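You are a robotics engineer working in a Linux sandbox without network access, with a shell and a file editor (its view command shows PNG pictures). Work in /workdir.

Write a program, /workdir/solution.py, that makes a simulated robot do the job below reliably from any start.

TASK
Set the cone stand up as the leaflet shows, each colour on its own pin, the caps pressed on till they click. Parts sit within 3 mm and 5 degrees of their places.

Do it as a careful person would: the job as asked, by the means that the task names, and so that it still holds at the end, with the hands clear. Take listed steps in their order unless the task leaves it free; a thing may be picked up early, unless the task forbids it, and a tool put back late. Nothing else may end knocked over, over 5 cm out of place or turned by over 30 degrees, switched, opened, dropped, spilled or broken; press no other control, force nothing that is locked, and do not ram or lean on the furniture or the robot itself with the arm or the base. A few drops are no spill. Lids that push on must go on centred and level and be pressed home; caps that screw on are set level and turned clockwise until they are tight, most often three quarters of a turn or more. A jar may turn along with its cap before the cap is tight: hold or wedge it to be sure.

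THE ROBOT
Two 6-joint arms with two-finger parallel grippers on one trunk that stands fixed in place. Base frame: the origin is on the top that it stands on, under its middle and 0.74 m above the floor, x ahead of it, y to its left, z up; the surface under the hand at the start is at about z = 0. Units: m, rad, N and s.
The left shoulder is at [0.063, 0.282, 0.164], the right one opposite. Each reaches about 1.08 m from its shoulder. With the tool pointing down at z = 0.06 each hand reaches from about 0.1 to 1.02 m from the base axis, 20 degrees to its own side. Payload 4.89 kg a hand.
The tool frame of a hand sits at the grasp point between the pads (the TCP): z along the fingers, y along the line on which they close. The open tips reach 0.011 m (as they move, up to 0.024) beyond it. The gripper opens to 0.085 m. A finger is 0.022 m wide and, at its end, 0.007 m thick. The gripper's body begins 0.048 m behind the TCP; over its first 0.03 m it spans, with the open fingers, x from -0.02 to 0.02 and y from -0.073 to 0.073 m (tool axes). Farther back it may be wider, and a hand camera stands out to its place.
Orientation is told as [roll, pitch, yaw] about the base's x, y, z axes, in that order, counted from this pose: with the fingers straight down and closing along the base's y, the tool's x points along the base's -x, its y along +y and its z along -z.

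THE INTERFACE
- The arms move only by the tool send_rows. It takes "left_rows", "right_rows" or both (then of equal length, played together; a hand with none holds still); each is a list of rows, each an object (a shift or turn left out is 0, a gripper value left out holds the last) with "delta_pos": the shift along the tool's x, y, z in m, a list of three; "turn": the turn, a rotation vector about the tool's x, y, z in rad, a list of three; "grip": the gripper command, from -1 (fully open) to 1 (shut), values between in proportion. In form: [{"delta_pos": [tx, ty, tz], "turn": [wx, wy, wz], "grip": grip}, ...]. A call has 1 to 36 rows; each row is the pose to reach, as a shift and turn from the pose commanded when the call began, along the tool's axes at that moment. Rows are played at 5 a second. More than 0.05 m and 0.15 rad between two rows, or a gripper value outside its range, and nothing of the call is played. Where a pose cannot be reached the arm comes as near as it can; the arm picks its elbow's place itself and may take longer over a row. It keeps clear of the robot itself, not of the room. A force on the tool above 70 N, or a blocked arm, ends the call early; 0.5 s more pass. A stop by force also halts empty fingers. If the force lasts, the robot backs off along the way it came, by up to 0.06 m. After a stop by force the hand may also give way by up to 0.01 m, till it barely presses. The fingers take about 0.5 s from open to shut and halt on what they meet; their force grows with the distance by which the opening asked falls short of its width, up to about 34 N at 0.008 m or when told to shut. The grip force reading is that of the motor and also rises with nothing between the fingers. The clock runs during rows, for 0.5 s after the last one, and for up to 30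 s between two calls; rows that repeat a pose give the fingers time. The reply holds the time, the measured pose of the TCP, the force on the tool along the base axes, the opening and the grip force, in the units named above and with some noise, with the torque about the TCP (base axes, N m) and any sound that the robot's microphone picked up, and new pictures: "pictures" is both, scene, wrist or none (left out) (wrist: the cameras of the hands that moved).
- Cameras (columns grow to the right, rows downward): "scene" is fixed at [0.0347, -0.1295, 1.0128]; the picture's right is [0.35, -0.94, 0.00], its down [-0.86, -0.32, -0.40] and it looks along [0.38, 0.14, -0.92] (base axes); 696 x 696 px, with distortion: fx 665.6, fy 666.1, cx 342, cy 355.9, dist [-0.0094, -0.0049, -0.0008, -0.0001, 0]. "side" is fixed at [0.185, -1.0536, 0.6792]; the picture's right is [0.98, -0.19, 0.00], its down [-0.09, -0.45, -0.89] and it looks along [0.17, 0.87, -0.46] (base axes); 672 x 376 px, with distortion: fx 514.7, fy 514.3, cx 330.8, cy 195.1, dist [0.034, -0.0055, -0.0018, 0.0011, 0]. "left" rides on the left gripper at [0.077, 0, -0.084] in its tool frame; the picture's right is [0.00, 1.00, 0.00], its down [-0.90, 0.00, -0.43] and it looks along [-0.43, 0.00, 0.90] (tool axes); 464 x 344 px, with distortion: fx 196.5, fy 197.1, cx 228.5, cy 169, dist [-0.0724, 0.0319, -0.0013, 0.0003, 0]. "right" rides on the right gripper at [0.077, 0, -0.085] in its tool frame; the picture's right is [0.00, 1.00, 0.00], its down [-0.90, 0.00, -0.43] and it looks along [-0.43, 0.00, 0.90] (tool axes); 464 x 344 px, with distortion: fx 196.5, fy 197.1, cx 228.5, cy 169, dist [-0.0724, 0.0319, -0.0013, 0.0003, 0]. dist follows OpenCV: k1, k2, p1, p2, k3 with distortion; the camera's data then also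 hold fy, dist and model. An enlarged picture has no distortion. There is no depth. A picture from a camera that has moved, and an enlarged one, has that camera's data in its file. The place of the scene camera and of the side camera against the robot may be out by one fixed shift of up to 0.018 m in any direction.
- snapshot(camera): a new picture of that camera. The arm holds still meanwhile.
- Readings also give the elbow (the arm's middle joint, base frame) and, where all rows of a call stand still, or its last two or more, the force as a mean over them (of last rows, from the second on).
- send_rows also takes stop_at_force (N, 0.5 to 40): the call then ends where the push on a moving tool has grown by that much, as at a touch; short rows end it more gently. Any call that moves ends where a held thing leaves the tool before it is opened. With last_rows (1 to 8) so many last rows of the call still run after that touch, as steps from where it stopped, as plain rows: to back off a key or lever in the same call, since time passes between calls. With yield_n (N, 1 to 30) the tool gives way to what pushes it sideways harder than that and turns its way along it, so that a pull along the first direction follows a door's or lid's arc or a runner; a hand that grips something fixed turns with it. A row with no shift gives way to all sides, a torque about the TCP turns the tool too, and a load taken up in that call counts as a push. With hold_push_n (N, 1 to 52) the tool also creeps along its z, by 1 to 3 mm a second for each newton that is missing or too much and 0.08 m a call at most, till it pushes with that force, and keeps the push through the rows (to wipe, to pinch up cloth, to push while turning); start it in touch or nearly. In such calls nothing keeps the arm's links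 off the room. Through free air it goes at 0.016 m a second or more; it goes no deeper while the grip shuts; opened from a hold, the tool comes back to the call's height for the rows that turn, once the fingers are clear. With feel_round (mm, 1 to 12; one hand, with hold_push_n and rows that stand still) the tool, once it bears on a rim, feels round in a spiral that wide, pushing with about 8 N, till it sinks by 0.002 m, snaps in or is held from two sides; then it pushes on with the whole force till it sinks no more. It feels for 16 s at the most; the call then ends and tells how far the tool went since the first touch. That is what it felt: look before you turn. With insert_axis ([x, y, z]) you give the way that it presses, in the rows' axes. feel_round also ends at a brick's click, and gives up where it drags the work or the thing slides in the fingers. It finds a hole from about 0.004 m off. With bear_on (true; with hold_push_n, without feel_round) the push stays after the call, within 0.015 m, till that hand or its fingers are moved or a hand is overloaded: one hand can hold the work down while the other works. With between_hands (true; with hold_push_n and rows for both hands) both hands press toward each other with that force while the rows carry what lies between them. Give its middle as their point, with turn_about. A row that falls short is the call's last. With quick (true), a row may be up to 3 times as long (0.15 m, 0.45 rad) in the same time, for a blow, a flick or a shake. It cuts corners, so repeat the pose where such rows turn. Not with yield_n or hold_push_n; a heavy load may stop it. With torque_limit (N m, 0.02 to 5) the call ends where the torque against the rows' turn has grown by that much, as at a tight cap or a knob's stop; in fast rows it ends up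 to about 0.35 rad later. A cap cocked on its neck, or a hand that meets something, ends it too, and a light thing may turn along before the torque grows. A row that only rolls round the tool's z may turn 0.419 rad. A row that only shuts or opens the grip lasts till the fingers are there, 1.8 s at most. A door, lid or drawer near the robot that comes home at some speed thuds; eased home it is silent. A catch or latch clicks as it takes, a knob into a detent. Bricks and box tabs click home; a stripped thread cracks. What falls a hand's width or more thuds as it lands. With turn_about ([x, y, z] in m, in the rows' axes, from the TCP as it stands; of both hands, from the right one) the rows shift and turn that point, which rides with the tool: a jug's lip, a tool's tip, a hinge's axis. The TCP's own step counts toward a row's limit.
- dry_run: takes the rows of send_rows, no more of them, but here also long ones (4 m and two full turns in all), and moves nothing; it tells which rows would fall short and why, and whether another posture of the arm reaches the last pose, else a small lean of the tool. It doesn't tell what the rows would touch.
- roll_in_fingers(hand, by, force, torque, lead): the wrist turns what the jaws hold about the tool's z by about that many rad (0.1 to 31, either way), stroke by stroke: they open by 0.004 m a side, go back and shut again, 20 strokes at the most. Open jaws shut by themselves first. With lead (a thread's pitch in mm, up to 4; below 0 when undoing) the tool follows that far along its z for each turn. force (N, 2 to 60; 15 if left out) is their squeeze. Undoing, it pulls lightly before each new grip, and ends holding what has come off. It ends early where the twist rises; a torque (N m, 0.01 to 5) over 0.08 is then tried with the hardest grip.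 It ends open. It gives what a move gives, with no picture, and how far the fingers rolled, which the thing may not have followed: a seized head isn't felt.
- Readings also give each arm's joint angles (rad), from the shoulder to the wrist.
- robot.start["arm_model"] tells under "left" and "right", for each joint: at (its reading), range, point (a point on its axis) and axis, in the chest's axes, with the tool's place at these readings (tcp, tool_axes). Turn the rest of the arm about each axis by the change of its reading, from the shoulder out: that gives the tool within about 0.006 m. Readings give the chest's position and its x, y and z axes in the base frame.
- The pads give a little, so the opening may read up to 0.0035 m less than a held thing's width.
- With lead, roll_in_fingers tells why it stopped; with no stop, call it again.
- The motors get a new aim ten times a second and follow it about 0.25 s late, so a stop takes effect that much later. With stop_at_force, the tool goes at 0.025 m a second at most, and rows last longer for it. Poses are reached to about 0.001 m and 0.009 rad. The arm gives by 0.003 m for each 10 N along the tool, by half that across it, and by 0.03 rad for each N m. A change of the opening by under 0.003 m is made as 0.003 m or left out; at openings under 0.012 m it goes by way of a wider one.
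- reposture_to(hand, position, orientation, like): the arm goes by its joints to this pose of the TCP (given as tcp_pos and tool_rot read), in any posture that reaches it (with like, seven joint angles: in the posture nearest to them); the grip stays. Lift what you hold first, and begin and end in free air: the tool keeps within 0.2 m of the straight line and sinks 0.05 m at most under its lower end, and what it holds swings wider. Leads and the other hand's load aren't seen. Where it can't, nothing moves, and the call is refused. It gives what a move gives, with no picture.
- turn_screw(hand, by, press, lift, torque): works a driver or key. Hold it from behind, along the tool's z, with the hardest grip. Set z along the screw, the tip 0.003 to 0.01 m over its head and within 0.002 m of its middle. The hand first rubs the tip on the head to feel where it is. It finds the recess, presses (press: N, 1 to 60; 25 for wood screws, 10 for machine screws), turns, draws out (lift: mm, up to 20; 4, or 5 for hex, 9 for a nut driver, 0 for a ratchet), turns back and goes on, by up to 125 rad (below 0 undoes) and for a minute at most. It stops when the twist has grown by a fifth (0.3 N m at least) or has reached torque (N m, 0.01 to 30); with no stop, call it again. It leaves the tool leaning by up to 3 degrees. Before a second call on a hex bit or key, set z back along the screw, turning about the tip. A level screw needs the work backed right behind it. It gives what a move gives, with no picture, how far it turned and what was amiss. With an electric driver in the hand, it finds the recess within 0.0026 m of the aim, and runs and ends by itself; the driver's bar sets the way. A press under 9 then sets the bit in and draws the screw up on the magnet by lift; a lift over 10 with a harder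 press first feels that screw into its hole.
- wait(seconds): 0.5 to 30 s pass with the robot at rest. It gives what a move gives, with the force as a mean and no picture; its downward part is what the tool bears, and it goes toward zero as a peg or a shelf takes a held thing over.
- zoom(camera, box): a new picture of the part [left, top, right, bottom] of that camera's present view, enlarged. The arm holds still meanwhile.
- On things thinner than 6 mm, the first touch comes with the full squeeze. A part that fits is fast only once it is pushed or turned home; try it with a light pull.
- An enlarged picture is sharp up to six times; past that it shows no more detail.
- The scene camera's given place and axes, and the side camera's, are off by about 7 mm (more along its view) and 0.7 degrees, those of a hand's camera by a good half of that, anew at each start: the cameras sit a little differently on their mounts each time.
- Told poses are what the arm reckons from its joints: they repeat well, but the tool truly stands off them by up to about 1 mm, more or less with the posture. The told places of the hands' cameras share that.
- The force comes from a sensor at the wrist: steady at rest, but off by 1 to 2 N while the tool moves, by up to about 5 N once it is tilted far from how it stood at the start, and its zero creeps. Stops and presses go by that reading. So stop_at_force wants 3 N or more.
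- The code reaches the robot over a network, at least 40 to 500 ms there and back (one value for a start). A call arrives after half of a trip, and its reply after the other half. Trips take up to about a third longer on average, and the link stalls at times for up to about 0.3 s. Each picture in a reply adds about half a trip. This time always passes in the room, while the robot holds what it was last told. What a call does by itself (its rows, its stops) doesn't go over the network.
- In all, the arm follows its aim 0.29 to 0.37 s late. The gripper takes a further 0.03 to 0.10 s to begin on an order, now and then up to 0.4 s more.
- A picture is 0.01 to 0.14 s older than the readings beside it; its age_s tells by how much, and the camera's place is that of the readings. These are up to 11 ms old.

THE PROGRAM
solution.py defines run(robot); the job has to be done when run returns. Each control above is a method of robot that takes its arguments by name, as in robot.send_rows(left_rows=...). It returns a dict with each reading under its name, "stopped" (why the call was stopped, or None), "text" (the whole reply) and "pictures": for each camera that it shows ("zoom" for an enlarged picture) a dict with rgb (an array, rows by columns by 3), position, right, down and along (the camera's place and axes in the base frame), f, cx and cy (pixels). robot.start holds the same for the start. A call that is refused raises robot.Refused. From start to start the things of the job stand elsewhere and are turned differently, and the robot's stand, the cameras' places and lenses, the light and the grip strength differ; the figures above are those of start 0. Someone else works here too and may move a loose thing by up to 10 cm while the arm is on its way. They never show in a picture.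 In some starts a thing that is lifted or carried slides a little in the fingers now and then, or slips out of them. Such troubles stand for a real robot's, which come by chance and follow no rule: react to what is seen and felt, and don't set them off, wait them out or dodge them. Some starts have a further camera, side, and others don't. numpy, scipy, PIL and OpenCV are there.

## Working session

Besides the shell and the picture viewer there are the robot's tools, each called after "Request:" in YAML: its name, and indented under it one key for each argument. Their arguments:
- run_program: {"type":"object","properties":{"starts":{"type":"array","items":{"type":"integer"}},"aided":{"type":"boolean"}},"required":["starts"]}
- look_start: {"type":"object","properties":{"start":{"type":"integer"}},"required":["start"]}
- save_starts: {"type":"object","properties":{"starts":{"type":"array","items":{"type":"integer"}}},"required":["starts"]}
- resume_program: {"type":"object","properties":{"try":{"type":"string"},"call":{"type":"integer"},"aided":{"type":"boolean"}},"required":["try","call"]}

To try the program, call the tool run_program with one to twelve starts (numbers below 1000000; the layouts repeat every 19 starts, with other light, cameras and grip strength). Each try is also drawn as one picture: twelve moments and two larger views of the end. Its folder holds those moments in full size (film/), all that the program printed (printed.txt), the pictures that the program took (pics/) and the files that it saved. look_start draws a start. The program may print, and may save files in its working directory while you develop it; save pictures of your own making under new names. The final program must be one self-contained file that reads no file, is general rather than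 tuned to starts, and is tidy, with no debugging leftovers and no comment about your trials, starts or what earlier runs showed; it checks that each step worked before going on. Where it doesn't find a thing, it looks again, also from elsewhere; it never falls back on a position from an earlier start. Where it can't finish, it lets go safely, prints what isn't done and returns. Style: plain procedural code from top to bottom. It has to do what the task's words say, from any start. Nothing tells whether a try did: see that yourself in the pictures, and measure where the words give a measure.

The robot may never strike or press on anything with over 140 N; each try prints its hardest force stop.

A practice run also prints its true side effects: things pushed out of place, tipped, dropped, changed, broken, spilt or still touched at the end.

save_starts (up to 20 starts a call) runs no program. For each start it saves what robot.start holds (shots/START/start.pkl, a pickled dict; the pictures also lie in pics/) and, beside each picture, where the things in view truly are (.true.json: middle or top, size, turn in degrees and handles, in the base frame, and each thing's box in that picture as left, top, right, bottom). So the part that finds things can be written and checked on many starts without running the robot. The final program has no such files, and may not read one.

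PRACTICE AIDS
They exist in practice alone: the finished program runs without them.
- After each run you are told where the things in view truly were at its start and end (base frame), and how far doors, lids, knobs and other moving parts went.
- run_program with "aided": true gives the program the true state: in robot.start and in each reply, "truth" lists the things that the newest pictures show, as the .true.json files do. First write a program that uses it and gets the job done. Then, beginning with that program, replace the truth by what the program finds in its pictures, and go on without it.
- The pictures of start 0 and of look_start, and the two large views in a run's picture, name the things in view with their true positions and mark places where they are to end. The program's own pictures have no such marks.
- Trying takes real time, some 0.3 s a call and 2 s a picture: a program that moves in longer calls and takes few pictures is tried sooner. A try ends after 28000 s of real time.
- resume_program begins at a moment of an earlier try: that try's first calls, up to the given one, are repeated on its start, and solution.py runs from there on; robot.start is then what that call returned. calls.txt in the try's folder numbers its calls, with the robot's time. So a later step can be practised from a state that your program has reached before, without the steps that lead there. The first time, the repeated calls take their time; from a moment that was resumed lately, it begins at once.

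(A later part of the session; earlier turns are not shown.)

Request:
run_program:
  starts: [0]

```text
start 0: the program ran to its end; ended at 8 s after 17 calls; force stops 0; side effects: none; picture: runs/002_start0/film.png
truly, at the start (base frame, m): stand base middle [0.353, 0.01, 0.073], turned -90.0 degrees; cone holder middle [0.092, 0.195, 0.021], turned -113.0 degrees; red thread cone middle [0.517, -0.029, 0.057], turned -141.0 degrees; cone holder middle [0.316, 0.291, 0.021], turned -27.0 degrees; teal thread cone middle [0.111, -0.031, 0.057], turned -62.0 degrees; cone holder middle [0.438, 0.181, 0.021], turned -85.0 degrees; yellow thread cone middle [0.266, -0.274, 0.057], turned 65.0 degrees; square mast middle [0.214, -0.033, 0.006], turned 68.0 degrees; thread guide middle [0.419, 0.393, 0.022], turned 66.0 degrees; cone cap middle [0.493, 0.046, 0.007], turned -91.0 degrees; cone cap middle [0.487, -0.18, 0.007], turned 73.0 degrees; cone cap middle [0.42, -0.164, 0.007], turned -101.0 degrees; leaflet middle [0.585, 0.31, 0.133], turned -90.0 degrees; press spindle middle [0.348, -0.5, 0.069], turned -90.0 degrees
truly, at the end (base frame, m): stand base middle [0.353, 0.01, 0.073], turned -90.0 degrees; cone holder middle [0.092, 0.195, 0.021], turned -113.0 degrees; red thread cone middle [0.517, -0.029, 0.057], turned -141.0 degrees; cone holder middle [0.316, 0.291, 0.021], turned -27.0 degrees; teal thread cone middle [0.111, -0.031, 0.057], turned -62.0 degrees; cone holder middle [0.438, 0.181, 0.021], turned -85.0 degrees; yellow thread cone middle [0.266, -0.274, 0.057], turned 65.0 degrees; square mast middle [0.214, -0.033, 0.006], turned 68.0 degrees; thread guide middle [0.419, 0.393, 0.022], turned 66.0 degrees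; cone cap middle [0.493, 0.046, 0.007], turned -91.0 degrees; cone cap middle [0.487, -0.18, 0.007], turned 73.0 degrees; cone cap middle [0.42, -0.164, 0.007], turned -101.0 degrees; leaflet middle [0.585, 0.31, 0.133], turned -90.0 degrees; press spindle middle [0.348, -0.5, 0.069], turned -90.0 degrees
clock: 2.0
left_tcp_pos: [0.6009, 0.296, 0.5059]
left_tool_rot: [0.0, -0.002, 0.0]
left_force: [0.3, -0.1, 0.3]
left_ft_torque: [0.02, 0.04, -0.01]
left_gripper_width: 0.0851
left_gripper_force: 0.0
left_joint angles: [-0.019, 0.197, 0.0, 0.934, 1.133, 1.571, -0.019]
left_elbow: [0.143, 0.4149, 0.5809]
right_tcp_pos: [0.5805, -0.2633, 0.3417]
right_tool_rot: [0.0, 0.0, 0.0]
right_force: [0.0, -0.1, 0.1]
right_ft_torque: [0.02, -0.01, 0.0]
right_gripper_width: 0.0851
right_gripper_force: 0.3
right_joint angles: [0.044, 0.082, 0.0, 1.499, 1.581, 1.571, 0.044]
right_elbow: [0.0939, -0.4119, 0.5879]
left joints allow a turn about the tool's z of: [2.967, -2.967]
chest position: [0.0001, 0.0, 0.1641]
chest axes: [[1.0, 0.0, 0.0], [0.0, 1.0, 0.0], [0.0, 0.0, 1.0]]
['stopped', 'text', 'clock', 'left_tcp_pos', 'left_tool_rot', 'left_force', 'left_ft_torque', 'left_gripper_width', 'left_gripper_force', 'left_joint angles', 'left_elbow', 'right_tcp_pos', 'right_tool_rot', 'right_force', 'right_ft_torque', 'right_gripper_width', 'right_gripper_force', 'right_joint angles', 'right_elbow', "left joints allow a turn about the tool's z of", 'chest position', 'chest axes', 'pictures']
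2.48 times; it has an f, cx and cy of its own {'position': array([ 0.0347, -0.1295,  1.0128]), 'right': array([ 0.3502, -0.9367,  0.    ]), 'down': array([-0.8582, -0.3208, -0.4007]), 'along': array([ 0.3753,  0.1403, -0.9162]), 'f': 1649.2, 'cx': 676.1, 'cy': 734.8, 'age_s': 0.015, 'rgb': (696, 696, 3)}
{'position': array([ 0.185 , -1.0536,  0.6792]), 'right': array([ 0.9817, -0.1907,  0.    ]), 'down': array([-0.0873, -0.4497, -0.8889]), 'along': array([ 0.1695,  0.8726, -0.4581]), 'f': 1619.1, 'cx': 354.2, 'cy': 110.3, 'age_s': 0.028, 'rgb': (378, 672, 3)}
{'position': array([0.5239, 0.297 , 0.5899]), 'right': array([ 9.e-04,  1.e+00, -2.e-03]), 'down': array([9.028e-01, 2.000e-04, 4.302e-01]), 'along': array([ 0.4302, -0.0023, -0.9028]), 'f': 602.1, 'cx': 99.9, 'cy': 375.5, 'age_s': 0.037, 'rgb': (348, 464, 3)}
taken
```

```bash
cd /workdir; ls runs/002_start0 runs/002_start0/pics; cat runs/002_start0/calls.txt; python3 -c "
import cv2,numpy as np,glob
f=sorted(glob.glob('runs/002_start0/pics/*zoom*.png'))
print(f)
ims=[cv2.resize(cv2.imread(x),(696,696)) for x in f]
cv2.imwrite('view/a.png',np.vstack([np.hstack(ims[1:3]),np.hstack(ims[3:5])]))
cv2.imwrite('view/b.png',np.vstack([np.hstack([cv2.resize(x,(464,464)) for x in ims[5:8]]),np.hstack([cv2.resize(x,(464,464)) for x in ims[8:11]])]))
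"
```

```text
runs/002_start0:
calls.txt
film
film.png
pics
printed.txt
solution.py

runs/002_start0/pics:
000_left.json
000_left.png
000_right.json
000_right.png
000_scene.json
000_scene.png
000_side.json
000_side.png
002_zoom.json
002_zoom.png
003_zoom.json
003_zoom.png
004_zoom.json
004_zoom.png
005_zoom.json
005_zoom.png
006_zoom.json
006_zoom.png
007_zoom.json
007_zoom.png
008_zoom.json
008_zoom.png
009_zoom.json
009_zoom.png
010_zoom.json
010_zoom.png
012_zoom.json
012_zoom.png
013_zoom.json
013_zoom.png
014_zoom.json
014_zoom.png
015_zoom.json
015_zoom.png
016_zoom.json
016_zoom.png
017_zoom.json
017_zoom.png
018_left.json
018_left.png
1 2.0 s send_rows
2 2.2 s zoom
3 2.6 s zoom
4 2.9 s zoom
5 3.3 s zoom
6 3.7 s zoom
7 4.0 s zoom
8 4.4 s zoom
9 4.7 s zoom
10 5.1 s zoom
11 5.4 s zoom
12 5.8 s zoom
13 6.1 s zoom
14 6.5 s zoom
15 6.8 s zoom
16 7.2 s zoom
17 7.5 s snapshot
['runs/002_start0/pics/002_zoom.png', 'runs/002_start0/pics/003_zoom.png', 'runs/002_start0/pics/004_zoom.png', 'runs/002_start0/pics/005_zoom.png', 'runs/002_start0/pics/006_zoom.png', 'runs/002_start0/pics/007_zoom.png', 'runs/002_start0/pics/008_zoom.png', 'runs/002_start0/pics/009_zoom.png', 'runs/002_start0/pics/010_zoom.png', 'runs/002_start0/pics/012_zoom.png', 'runs/002_start0/pics/013_zoom.png', 'runs/002_start0/pics/014_zoom.png', 'runs/002_start0/pics/015_zoom.png', 'runs/002_start0/pics/016_zoom.png', 'runs/002_start0/pics/017_zoom.png']
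```

View /workdir/view/a.png

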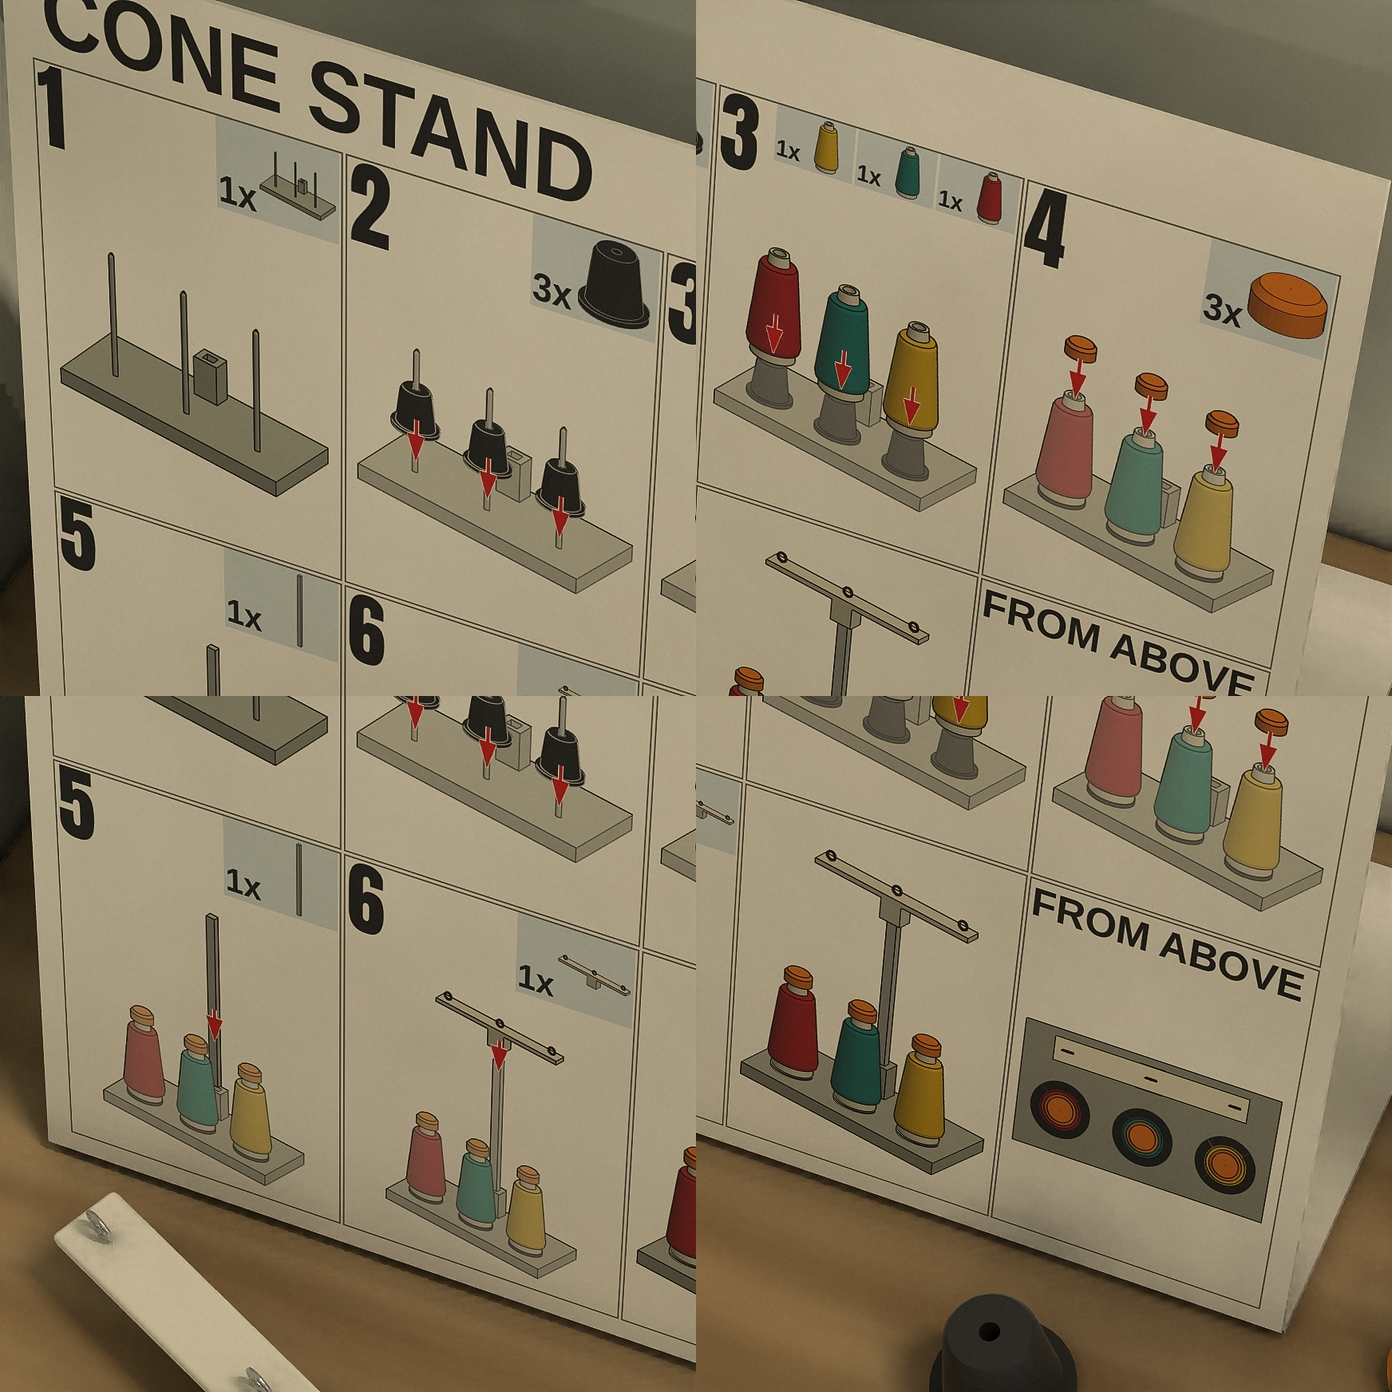

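View /workdir/view/b.png

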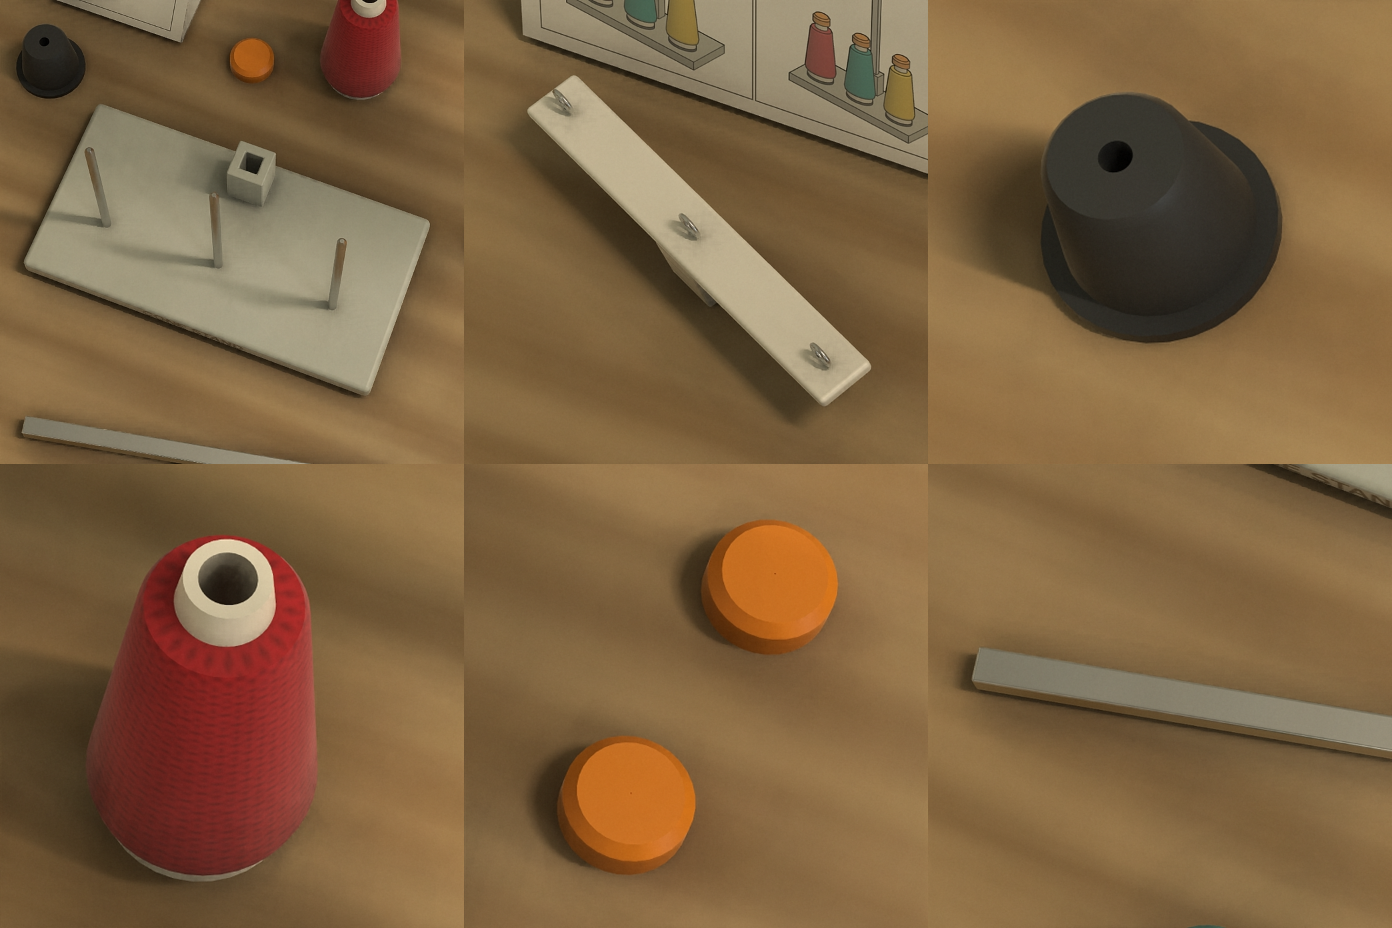

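```bash
cd /workdir; python3 -c "
import json,pickle,numpy as np,collections
S=collections.defaultdict(set)
for i in range(19):
    for c in ['scene','side','left','right']:
        for t in json.load(open(f'shots/{i}/pics/000_{c}.true.json'))['things']:
            S[t['name']].add((tuple(t['size']),tuple(t['foot_top_z']),t['tilt']))
    d=pickle.load(open(f'shots/{i}/start.pkl','rb'))
    p=d['pictures']
    print(i, np.round(p['scene']['position'],2), p['scene']['f'], 'side' in p and np.round(p['side']['position'],2), p['left']['f'], p['right']['f'],p['left']['rgb'].shape, np.round(d['left_tcp_pos'],2), np.round(d['right_tcp_pos'],2), d['left_tool_rot'], d['chest position'], d['arm_model']['left']['point'][0], np.round(np.array(p['left']['position'])-d['left_tcp_pos'],4), np.round(p['left']['along'],3))
for k,v in S.items(): print(k,v)
"
cat > solution.py <<'EOF'
import numpy as np, cv2
def run(robot):
    z=robot.zoom(camera='side', box=[400,0,560,180])
    r = robot.send_rows(right_rows=[{"delta_pos":[0.01*(i+1),0,0],"turn":[0,0,-np.pi/2*(i+1)/12]} for i in range(12)])
    print(r['text'])
    z=robot.zoom(camera='side', box=[350,0,530,200])
    r = robot.send_rows(right_rows=[{"grip":0.3}])
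    print(r['right_gripper_width'])
    z=robot.snapshot(camera='right')
    for g in (-0.5,0,0.5,0.8,1,-1):
        r = robot.send_rows(right_rows=[{"grip":g}])
        print(g,r['right_gripper_width'],r['right_gripper_force'],r['clock'])
    r = robot.dry_run(right_rows=[{"delta_pos":[0.5,0,0.0]},{"delta_pos":[1.5,0,0.0]}])
    print(r)
    r = robot.dry_run(right_rows=[{"delta_pos":[0.0,0.0,0.1]}])
    print(r)
    r = robot.dry_run(right_rows=[{"delta_pos":[0.0,-0.4,0.1]},{"delta_pos":[0.1,-0.4,0.3]}])
    print(r)
    r = robot.dry_run(right_rows=[{"delta_pos":[0.0,0.4,0.1]},{"delta_pos":[0.1,0.4,0.3]}])
    print(r)
EOF
```

```text
0 [ 0.03 -0.13  1.01] 665.6 [ 0.18 -1.05  0.68] 196.5 196.5 (344, 464, 3) [0.6  0.3  0.27] [ 0.58 -0.26  0.34] [0.0, 0.0, 0.0] [0.0001, 0.0, 0.1641] [0.06, 0.42, 0.0] [-0.0775  0.001   0.0841] [ 0.43  -0.002 -0.903]
1 [-0.23  0.03  1.5 ] 890.2 [ 0.35 -0.92  0.56] 196.5 196.5 (344, 464, 3) [0.54 0.14 0.32] [ 0.56 -0.43  0.29] [0.0, 0.0, 0.0] [0.0001, 0.0002, 0.1638] [0.06, 0.42, 0.0] [-0.0774 -0.001   0.0843] [ 0.429 -0.002 -0.903]
2 [ 0.05 -0.24  1.02] 695.6 [ 0.18 -0.85  0.45] 196.5 196.5 (344, 464, 3) [0.53 0.27 0.25] [ 0.53 -0.19  0.32] [0.0, 0.0, 0.0] [0.0, -0.0, 0.1641] [0.06, 0.42, 0.0] [-0.0778 -0.0007  0.0842] [ 0.431  0.    -0.902]
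3 [ 0.48 -0.12  1.1 ] 643.4 [ 0.05 -0.93  0.34] 196.5 196.5 (344, 464, 3) [0.56 0.07 0.26] [ 0.54 -0.51  0.32] [0.0, 0.0, 0.002] [-0.0, 0.0001, 0.1641] [0.06, 0.42, 0.0] [-0.0767 -0.0011  0.0843] [ 0.43   0.    -0.903]
4 [-0.13 -0.18  1.41] 930.8 [ 0.39 -0.78  0.55] 196.5 196.5 (344, 464, 3) [0.53 0.18 0.27] [ 0.41 -0.23  0.33] [0.002, 0.0, 0.0] [-0.0001, -0.0, 0.1641] [0.06, 0.42, 0.0] [-0.077   0.0011  0.0842] [ 0.43   0.001 -0.903]
5 [-0.01 -0.05  1.1 ] 625.5 [ 0.12 -1.28  0.43] 196.5 196.5 (344, 464, 3) [0.55 0.13 0.27] [ 0.66 -0.44  0.27] [0.0, 0.0, 0.002] [-0.0001, 0.0, 0.164] [0.06, 0.42, 0.0] [-0.0776  0.0004  0.0839] [ 0.43   0.    -0.903]
6 [-0.1  -0.06  1.06] 619.8 [ 0.27 -0.75  0.54] 196.5 196.5 (344, 464, 3) [0.51 0.24 0.33] [ 0.55 -0.13  0.33] [0.0, 0.0, 0.0] [0.0001, -0.0, 0.1641] [0.06, 0.42, 0.0] [-0.0764  0.0008  0.0844] [ 0.43   0.001 -0.903]
7 [0.2  0.2  1.07] 568.6 [ 0.03 -0.83  0.39] 196.5 196.5 (344, 464, 3) [0.55 0.11 0.34] [ 0.31 -0.24  0.31] [0.0, 0.0, 0.0] [0.0002, -0.0, 0.164] [0.06, 0.42, 0.0] [-0.0779  0.      0.0843] [ 0.43  -0.    -0.903]
8 [0.02 0.09 1.1 ] 559.1 [ 0.39 -0.83  0.52] 196.5 196.5 (344, 464, 3) [0.52 0.2  0.33] [ 0.58 -0.33  0.34] [0.0, 0.0, 0.0] [0.0, 0.0, 0.1639] [0.06, 0.42, 0.0] [-0.0776  0.      0.0845] [ 0.43   0.    -0.902]
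9 [-0.08  0.02  0.82] 313.3 [ 0.33 -0.68  0.54] 196.5 196.5 (344, 464, 3) [0.55 0.34 0.27] [ 0.54 -0.16  0.35] [0.0, 0.0, 0.0] [0.0, -0.0, 0.1641] [0.06, 0.42, 0.0] [-0.0775  0.0007  0.0842] [ 0.43   0.001 -0.903]
10 [0.05 0.17 0.99] 617.0 [ 0.47 -0.86  0.39] 196.5 196.5 (344, 464, 3) [0.53 0.19 0.33] [ 0.52 -0.2   0.28] [0.0, 0.0, 0.0] [0.0, -0.0, 0.1641] [0.06, 0.42, 0.0] [-0.0772 -0.0009  0.0842] [ 0.43   0.    -0.903]
11 [0.01 0.13 1.11] 596.1 [ 0.38 -0.9   0.55] 196.5 196.5 (344, 464, 3) [0.54 0.15 0.35] [ 0.64 -0.32  0.26] [0.0, 0.0, 0.0] [-0.0001, 0.0, 0.164] [0.06, 0.42, 0.0] [-0.0765 -0.0009  0.0844] [ 0.43   0.001 -0.903]
12 [-0.03 -0.04  1.04] 633.5 [ 0.22 -0.79  0.42] 196.5 196.5 (344, 464, 3) [0.57 0.34 0.27] [ 0.53 -0.19  0.28] [0.0, 0.0, 0.0] [-0.0001, -0.0, 0.1639] [0.06, 0.42, 0.0] [-0.0768  0.0013  0.0843] [ 0.429 -0.001 -0.903]
13 [-0.08  0.    0.82] 352.5 [ 0.52 -0.89  0.51] 196.5 196.5 (344, 464, 3) [0.53 0.19 0.32] [ 0.67 -0.4   0.28] [0.0, 0.0, 0.0] [-0.0002, -0.0001, 0.1639] [0.06, 0.42, 0.0] [-0.077  -0.0011  0.084 ] [ 0.431  0.    -0.902]
14 [0.01 0.07 1.01] 603.8 [ 0.06 -0.72  0.48] 196.5 196.5 (344, 464, 3) [0.55 0.12 0.33] [ 0.64 -0.32  0.25] [0.0, 0.0, 0.002] [-0.0, -0.0, 0.164] [0.06, 0.42, 0.0] [-0.0758 -0.0002  0.0843] [ 0.431 -0.    -0.902]
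15 [-0.05  0.03  1.09] 696.0 [ 0.18 -0.78  0.51] 196.5 196.5 (344, 464, 3) [0.51 0.24 0.32] [ 0.54 -0.15  0.29] [0.0, 0.0, 0.002] [0.0, 0.0, 0.1641] [0.06, 0.42, 0.0] [-0.0759 -0.0005  0.084 ] [ 0.432  0.001 -0.902]
16 [-0.16 -0.02  1.38] 883.4 [ 0.28 -1.07  0.48] 196.5 196.5 (344, 464, 3) [0.52 0.21 0.27] [ 0.54 -0.17  0.35] [-0.003, 0.0, 0.004] [-0.0001, 0.0, 0.1641] [0.06, 0.42, 0.0] [-0.0776  0.0007  0.0841] [ 0.43  -0.002 -0.903]
17 [-0.    0.1   1.05] 638.2 [ 0.44 -0.87  0.52] 196.5 196.5 (344, 464, 3) [0.53 0.19 0.35] [ 0.65 -0.31  0.25] [0.0, 0.0, 0.0] [0.0001, -0.0002, 0.164] [0.06, 0.42, 0.0] [-0.0761 -0.0006  0.0844] [ 0.431  0.001 -0.902]
18 [-0.   -0.13  1.04] 749.0 [ 0.15 -0.81  0.43] 196.5 196.5 (344, 464, 3) [0.5  0.38 0.35] [ 0.54 -0.15  0.25] [0.0, 0.0, 0.0] [0.0, 0.0, 0.1639] [0.06, 0.42, 0.0] [-0.0779 -0.0003  0.0847] [ 0.432  0.    -0.902]
stand base {((0.25, 0.13, 0.146), (0.0, 0.146), 0)}
cone holder {((0.05, 0.05, 0.041), (0.0, 0.041), 0)}
red thread cone {((0.058, 0.058, 0.113), (0.0, 0.113), 0)}
teal thread cone {((0.058, 0.058, 0.113), (0.0, 0.113), 0)}
yellow thread cone {((0.058, 0.058, 0.113), (0.0, 0.113), 0)}
square mast {((0.012, 0.012, 0.25), (0.0, 0.012), 90)}
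thread guide {((0.19, 0.025, 0.043), (0.0, 0.043), 0)}
cone cap {((0.032, 0.032, 0.014), (0.0, 0.014), 0)}
leaflet {((0.42, 0.193, 0.265), (0.0, 0.265), 0)}
press spindle {((0.032, 0.032, 0.126), (0.006, 0.132), 0)}
press frame {((0.125, 0.2, 0.145), (0.0, 0.145), 0)}
punch die {((0.034, 0.034, 0.029), (0.0, 0.029), 0)}
cup die {((0.038, 0.038, 0.02), (0.0, 0.02), 0)}
```

Request:
run_program:
  starts: [0]

```text
start 0: the program ran to its end; ended at 15 s after 15 calls; force stops 0; side effects: none; picture: runs/003_start0/film.png
truly, at the start (base frame, m): stand base middle [0.353, 0.01, 0.073], turned -90.0 degrees; cone holder middle [0.092, 0.195, 0.021], turned -113.0 degrees; red thread cone middle [0.517, -0.029, 0.057], turned -141.0 degrees; cone holder middle [0.316, 0.291, 0.021], turned -27.0 degrees; teal thread cone middle [0.111, -0.031, 0.057], turned -62.0 degrees; cone holder middle [0.438, 0.181, 0.021], turned -85.0 degrees; yellow thread cone middle [0.266, -0.274, 0.057], turned 65.0 degrees; square mast middle [0.214, -0.033, 0.006], turned 68.0 degrees; thread guide middle [0.419, 0.393, 0.022], turned 66.0 degrees; cone cap middle [0.493, 0.046, 0.007], turned -91.0 degrees; cone cap middle [0.487, -0.18, 0.007], turned 73.0 degrees; cone cap middle [0.42, -0.164, 0.007], turned -101.0 degrees; leaflet middle [0.585, 0.31, 0.133], turned -90.0 degrees; press spindle middle [0.348, -0.5, 0.069], turned -90.0 degrees
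truly, at the end (base frame, m): stand base middle [0.353, 0.01, 0.073], turned -90.0 degrees; cone holder middle [0.092, 0.195, 0.021], turned -113.0 degrees; red thread cone middle [0.517, -0.029, 0.057], turned -141.0 degrees; cone holder middle [0.316, 0.291, 0.021], turned -27.0 degrees; teal thread cone middle [0.111, -0.031, 0.057], turned -62.0 degrees; cone holder middle [0.438, 0.181, 0.021], turned -85.0 degrees; yellow thread cone middle [0.266, -0.274, 0.057], turned 65.0 degrees; square mast middle [0.214, -0.033, 0.006], turned 68.0 degrees; thread guide middle [0.419, 0.393, 0.022], turned 66.0 degrees; cone cap middle [0.493, 0.046, 0.007], turned -91.0 degrees; cone cap middle [0.487, -0.18, 0.007], turned 73.0 degrees; cone cap middle [0.42, -0.164, 0.007], turned -101.0 degrees; leaflet middle [0.585, 0.31, 0.133], turned -90.0 degrees; press spindle middle [0.348, -0.5, 0.069], turned -90.0 degrees; punch die middle [0.238, -0.455, 0.015], turned -90.0 degrees
clock: 3.5
left_tcp_pos: [0.6015, 0.2963, 0.2657]
left_tool_rot: [0.0, 0.0, 0.0]
left_force: [-0.1, 0.3, 0.1]
left_ft_torque: [-0.05, 0.01, 0.0]
left_gripper_width: 0.0851
left_gripper_force: 0.1
left_joint angles: [-0.019, 0.129, 0.0, 1.641, 1.772, 1.571, -0.019]
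left_elbow: [0.1148, 0.414, 0.5849]
right_tcp_pos: [0.4607, -0.2637, 0.3414]
right_tool_rot: [-0.004, -0.005, 1.571]
right_force: [1.7, 0.2, 0.6]
right_ft_torque: [-0.03, 0.26, 0.01]
right_gripper_width: 0.0851
right_gripper_force: 0.3
right_joint angles: [0.052, -0.201, 0.0, 1.765, 1.569, 1.567, -1.518]
right_elbow: [-0.0251, -0.417, 0.581]
right joints allow a turn about the tool's z of: [4.538, -1.396]
chest position: [0.0001, 0.0, 0.1641]
chest axes: [[1.0, 0.0, 0.0], [0.0, 1.0, 0.0], [0.0, 0.0, 1.0]]
0.0301
-0.5 0.064 0.1 7.2
0 0.0432 0.0 8.5
0.5 0.0211 0.0 10.1
0.8 0.0083 0.0 11.4
1 0.0 25.5 12.7
-1 0.0848 0.0 14.3
{'stopped': None, 'text': 'right hand would fall short: row 2 (row 2: joint 3 at its end (1 is at the shoulder); short by 0.635 m and 0.0 rad; no clear posture reaches the last pose from here)', 'right hand would fall short': 'row 2 (row 2: joint 3 at its end (1 is at the shoulder); short by 0.635 m and 0.0 rad; no clear posture reaches the last pose from here)', 'pictures': {}}
{'stopped': None, 'text': 'every row is in reach', 'every row is in reach': '', 'pictures': {}}
{'stopped': None, 'text': 'every row is in reach', 'every row is in reach': '', 'pictures': {}}
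{'stopped': None, 'text': "right hand would fall short: row 1, 2 (row 1: the arm would meet the robot's body; short by 0.033 m and 0.0 rad; no clear posture reaches the last pose from here)", 'right hand would fall short': "row 1, 2 (row 1: the arm would meet the robot's body; short by 0.033 m and 0.0 rad; no clear posture reaches the last pose from here)", 'pictures': {}}
```

```bash
cd /workdir; ls runs/003_start0/pics; python3 -c "
import cv2,numpy as np,glob
f=sorted(glob.glob('runs/003_start0/pics/*zoom*.png'))
ims=[cv2.imread(x) for x in f]
print([i.shape for i in ims])
r=cv2.imread(sorted(glob.glob('runs/003_start0/pics/*right.png'))[-1])
r=cv2.resize(r,None,fx=ims[0].shape[1]/r.shape[1],fy=ims[0].shape[1]/r.shape[1])
o=np.vstack([np.hstack([i[:376] for i in ims]),np.hstack([r,r*0])])
cv2.imwrite('view/a.png',np.clip(255*(o/255.)**0.7,0,255).astype(np.uint8))
"
```

```text
000_left.json
000_left.png
000_right.json
000_right.png
000_scene.json
000_scene.png
000_side.json
000_side.png
001_zoom.json
001_zoom.png
003_zoom.json
003_zoom.png
006_right.json
006_right.png
[(378, 672, 3), (378, 672, 3)]
```

View /workdir/view/a.png

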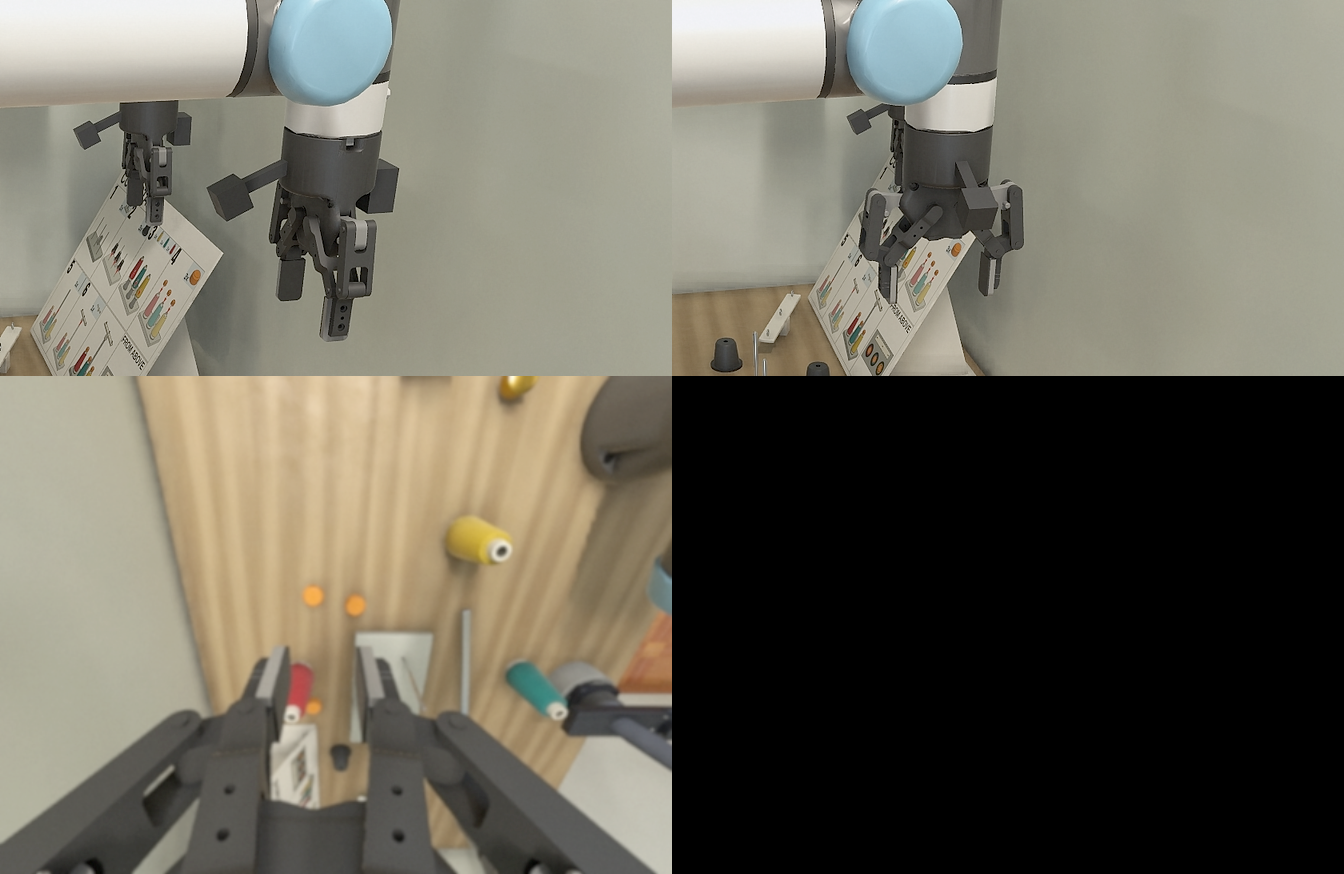

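```bash
cd /workdir; mkdir -p dev; cat > dev/mini.py <<'EOF'
import numpy as np, cv2, pickle
from scipy.spatial.transform import Rotation as Rot
R0 = np.diag([-1., 1., -1.])
S = {}
LOG = []
def pose(R, p):
    T = np.eye(4); T[:3,:3]=R; T[:3,3]=p; return T
def rv(v): return Rot.from_rotvec(v).as_matrix()
def tool(hand):
    r=S['r']
    return pose(Rot.from_euler('xyz', r[hand+'_tool_rot']).as_matrix()@R0, r[hand+'_tcp_pos'])
def ori(yaw, tilt=0.):
    return rv([0,0,np.radians(yaw)])@R0@rv([0,-np.radians(tilt),0])
def move(hand, T, step=0.04, turn=0.12, grip=None, **kw):
    C=S['cmd'][hand]
    D=np.linalg.inv(C)@T
    w=Rot.from_matrix(D[:3,:3]).as_rotvec(); d=D[:3,3]
    n=int(max(1,np.ceil(np.linalg.norm(d)/step),np.ceil(np.linalg.norm(w)/turn)))
    rows=[{'delta_pos':list(d*(i+1)/n),'turn':list(w*(i+1)/n)} for i in range(n)]
    if grip is not None:
        for x in rows: x['grip']=grip
    r=S['robot'].send_rows(**{hand+'_rows':rows},**kw); S['r']=r
    S['cmd'][hand]=T if not r['stopped'] else tool(hand)
    M=tool(hand)
    print(hand,'err mm',np.round((M[:3,3]-T[:3,3])*1e3,1),'mrad',np.round(Rot.from_matrix(M[:3,:3]@T[:3,:3].T).as_rotvec()*1e3,1),r['stopped'],r[hand+'_force'],r[hand+'_gripper_width'],[ (k,r[k]) for k in r if k.startswith('sound') or 'short' in k])
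    return r
def grip(hand,w):
    r=S['robot'].send_rows(**{hand+'_rows':[{'grip':float(np.clip(1-w/0.0425,-1,1))}]}); S['r']=r
    print('grip',r[hand+'_gripper_width'],r[hand+'_gripper_force']); return r
CAM=pose(np.array([[0,-0.9028,-0.4301],[1,0,0],[0,-0.4301,0.9028]]),[0.077,0,-0.084])
def zoom(cam, p, radius, tag=''):
    pic=S['robot'].start['pictures'][cam]
    if cam in('left','right'): C=tool(cam)@CAM
    else: C=pose(np.c_[pic['right'],pic['down'],pic['along']],pic['position'])
    q=(np.linalg.inv(C)@np.r_[p,1])[:3]
    uv=cv2.projectPoints(q[None],np.zeros(3),np.zeros(3),np.array([[pic['f'],0,pic['cx']],[0,pic['fy'],pic['cy']],[0,0,1]]),np.array(pic['dist']))[0].ravel()
    h=radius/q[2]*pic['f']
    H,W=pic['rgb'].shape[:2]
    box=[int(max(0,uv[0]-h)),int(max(0,uv[1]-h)),int(min(W,uv[0]+h)),int(min(H,uv[1]+h))]
    try:
        z=S['robot'].zoom(camera=cam,box=box)['pictures']['zoom']
    except Exception as e:
        print('zoom fail',box,e); return
    z=dict(z); z['tag']=tag; z['cam']=cam
    if cam in('left','right'): z['tool']=tool(cam)
    LOG.append(z); return z
def look(hand,p,yaw,tilt,dist):
    R=ori(yaw,tilt); a=R@CAM[:3,:3]@np.array([0,-0.15,1.0])
    T=pose(R,np.array(p)-a*dist-R@CAM[:3,3]); return move(hand,T)
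def init(robot):
    S['robot']=robot; S['r']=robot.start; S['cmd']={h:tool(h) for h in('left','right')}
def save(): pickle.dump(LOG,open('log.pkl','wb'))
EOF
cat > dev/e1.py <<'EOF'
def run(robot):
    init(robot)
    move('right',pose(ori(0),[0.4,-0.5,0.4]))
    move('left',pose(ori(0),[0.5,0.25,0.36]))
    c=np.array([0.353,0.01,0.06])
    for yaw,tilt,d in [(0,25,0.3),(-45,0,0.3),(-90,25,0.27),(-135,0,0.3),(-90,-20,0.36),(0,-20,0.3),(50,0,0.3)]:
        look('left',c,yaw,tilt,d)
        print(tool('left').round(3))
        zoom('left',c,0.13,'base')
        zoom('left',[0.39,0.01,0.04],0.04,'socket')
        for y in(-0.07,0.01,0.09): zoom('left',[0.333,y,0.135],0.028,'pin')
    save()
EOF
cat dev/mini.py dev/e1.py > solution.py; python3 -c "
exec(open('dev/mini.py').read())
print(ori(0,25).round(2)); print(ori(0,25)@CAM[:3,:3])"
```

```text
[[-0.91  0.    0.42]
 [ 0.    1.    0.  ]
 [-0.42  0.   -0.91]]
[[ 0.          0.63644656  0.77134275]
 [ 1.          0.          0.        ]
 [ 0.          0.77134275 -0.63644656]]
```

```bash
cd /workdir; sed -i 's/rv(\[0,-np.radians(tilt),0\])/rv([0,np.radians(tilt),0])/' dev/mini.py; cat dev/mini.py dev/e1.py > solution.py
```

```text
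(no output)
```

Request:
run_program:
  starts: [0]

```text
start 0: the program ran to its end; ended at 35 s after 44 calls; force stops 0; side effects: none; picture: runs/004_start0/film.png
truly, at the start (base frame, m): stand base middle [0.353, 0.01, 0.073], turned -90.0 degrees; cone holder middle [0.092, 0.195, 0.021], turned -113.0 degrees; red thread cone middle [0.517, -0.029, 0.057], turned -141.0 degrees; cone holder middle [0.316, 0.291, 0.021], turned -27.0 degrees; teal thread cone middle [0.111, -0.031, 0.057], turned -62.0 degrees; cone holder middle [0.438, 0.181, 0.021], turned -85.0 degrees; yellow thread cone middle [0.266, -0.274, 0.057], turned 65.0 degrees; square mast middle [0.214, -0.033, 0.006], turned 68.0 degrees; thread guide middle [0.419, 0.393, 0.022], turned 66.0 degrees; cone cap middle [0.493, 0.046, 0.007], turned -91.0 degrees; cone cap middle [0.487, -0.18, 0.007], turned 73.0 degrees; cone cap middle [0.42, -0.164, 0.007], turned -101.0 degrees; leaflet middle [0.585, 0.31, 0.133], turned -90.0 degrees; press spindle middle [0.348, -0.5, 0.069], turned -90.0 degrees
truly, at the end (base frame, m): stand base middle [0.353, 0.01, 0.073], turned -90.0 degrees; cone holder middle [0.092, 0.195, 0.021], turned -113.0 degrees; red thread cone middle [0.517, -0.029, 0.057], turned -141.0 degrees; cone holder middle [0.316, 0.291, 0.021], turned -27.0 degrees; teal thread cone middle [0.111, -0.031, 0.057], turned -62.0 degrees; cone holder middle [0.438, 0.181, 0.021], turned -85.0 degrees; yellow thread cone middle [0.266, -0.274, 0.057], turned 65.0 degrees; square mast middle [0.214, -0.033, 0.006], turned 68.0 degrees; thread guide middle [0.419, 0.393, 0.022], turned 66.0 degrees; cone cap middle [0.493, 0.046, 0.007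], turned -91.0 degrees; cone cap middle [0.487, -0.18, 0.007], turned 73.0 degrees; cone cap middle [0.42, -0.164, 0.007], turned -101.0 degrees; press spindle middle [0.348, -0.5, 0.069], turned -90.0 degrees; press frame middle [0.358, -0.66, 0.073], turned -90.0 degrees; punch die middle [0.238, -0.455, 0.015], turned -90.0 degrees; cup die middle [0.238, -0.53, 0.01], turned -90.0 degrees
right err mm [ 0.1  0.  -0.5] mrad [ 3. -4.  0.] None [0.4, 0.1, -0.7] 0.0851 []
left err mm [-0.1  0.2  0. ] mrad [ 0. -4.  0.] None [0.1, -0.5, -0.4] 0.0851 []
left err mm [ 0.1  0.  -0.3] mrad [-0.  -0.3 -5. ] None [0.9, -1.2, 0.7] 0.0851 []
[[-0.906  0.005 -0.422  0.43 ]
 [ 0.005  1.     0.002  0.01 ]
 [ 0.422  0.    -0.906  0.251]
 [ 0.     0.     0.     1.   ]]
left err mm [0.7 0.  0.5] mrad [-1.4 -1.4 -1.6] None [0.8, -0.2, -0.2] 0.0851 []
[[-0.706  0.708  0.001  0.346]
 [ 0.708  0.706 -0.001  0.018]
 [-0.002  0.    -1.     0.267]
 [ 0.     0.     0.     1.   ]]
left err mm [-0.1 -0.2  0.1] mrad [-0.3  1.8  2.6] None [-0.4, 0.2, 2.0] 0.0851 []
[[-0.002  1.    -0.003  0.353]
 [ 0.906  0.003  0.422 -0.063]
 [ 0.422 -0.002 -0.906  0.222]
 [ 0.     0.     0.     1.   ]]
left err mm [ 0.4 -0.2 -0.1] mrad [-5.7 -1.4  2.2] None [0.1, -0.4, 0.3] 0.0851 []
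[[ 0.706  0.709  0.001  0.362]
 [ 0.709 -0.706 -0.006  0.018]
 [-0.003  0.005 -1.     0.266]
 [ 0.     0.     0.     1.   ]]
left err mm [ 0.2 -0.3  0.3] mrad [-4.9 -1.9  4.5] None [0.9, -1.2, -1.1] 0.0851 []
[[-0.004  1.     0.003  0.353]
 [ 0.938  0.004 -0.347  0.127]
 [-0.347  0.002 -0.938  0.299]
 [ 0.     0.     0.     1.   ]]
left err mm [-0.1 -0.5  0.3] mrad [0.  0.1 0. ] None [-0.2, 0.3, -0.4] 0.0851 []
[[-0.94   0.     0.342  0.272]
 [ 0.     1.     0.     0.01 ]
 [-0.342  0.    -0.94   0.25 ]
 [ 0.     0.     0.     1.   ]]
left err mm [ 0.2 -0.4  0.2] mrad [1.3 1.5 3.3] None [0.5, 0.0, 0.4] 0.0851 []
[[-0.64  -0.768 -0.002  0.346]
 [-0.768  0.64   0.001  0.001]
 [ 0.     0.002 -1.     0.266]
 [ 0.     0.     0.     1.   ]]
```

```bash
cd /workdir; ls runs/004_start0; cat > dev/sheet.py <<'EOF'
import pickle,sys,cv2,numpy as np
def sheet(ims,cols,path,size=(464,348)):
    ims=[cv2.resize(i,size,interpolation=cv2.INTER_AREA) for i in ims]
    while len(ims)%cols: ims.append(np.zeros_like(ims[0]))
    cv2.imwrite(path,np.vstack([np.hstack(ims[i:i+cols]) for i in range(0,len(ims),cols)])[:,:,::-1])
if __name__=='__main__':
    L=pickle.load(open(sys.argv[1],'rb'))
    idx=[int(x) for x in sys.argv[2].split(',')]
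    sheet([L[i]['rgb'] for i in idx],3,'view/a.png')
EOF
python3 dev/sheet.py runs/004_start0/log.pkl 0,1,3,10,11,12,25,26,27
```

```text
calls.txt
film
film.png
log.pkl
pics
printed.txt
solution.py
```

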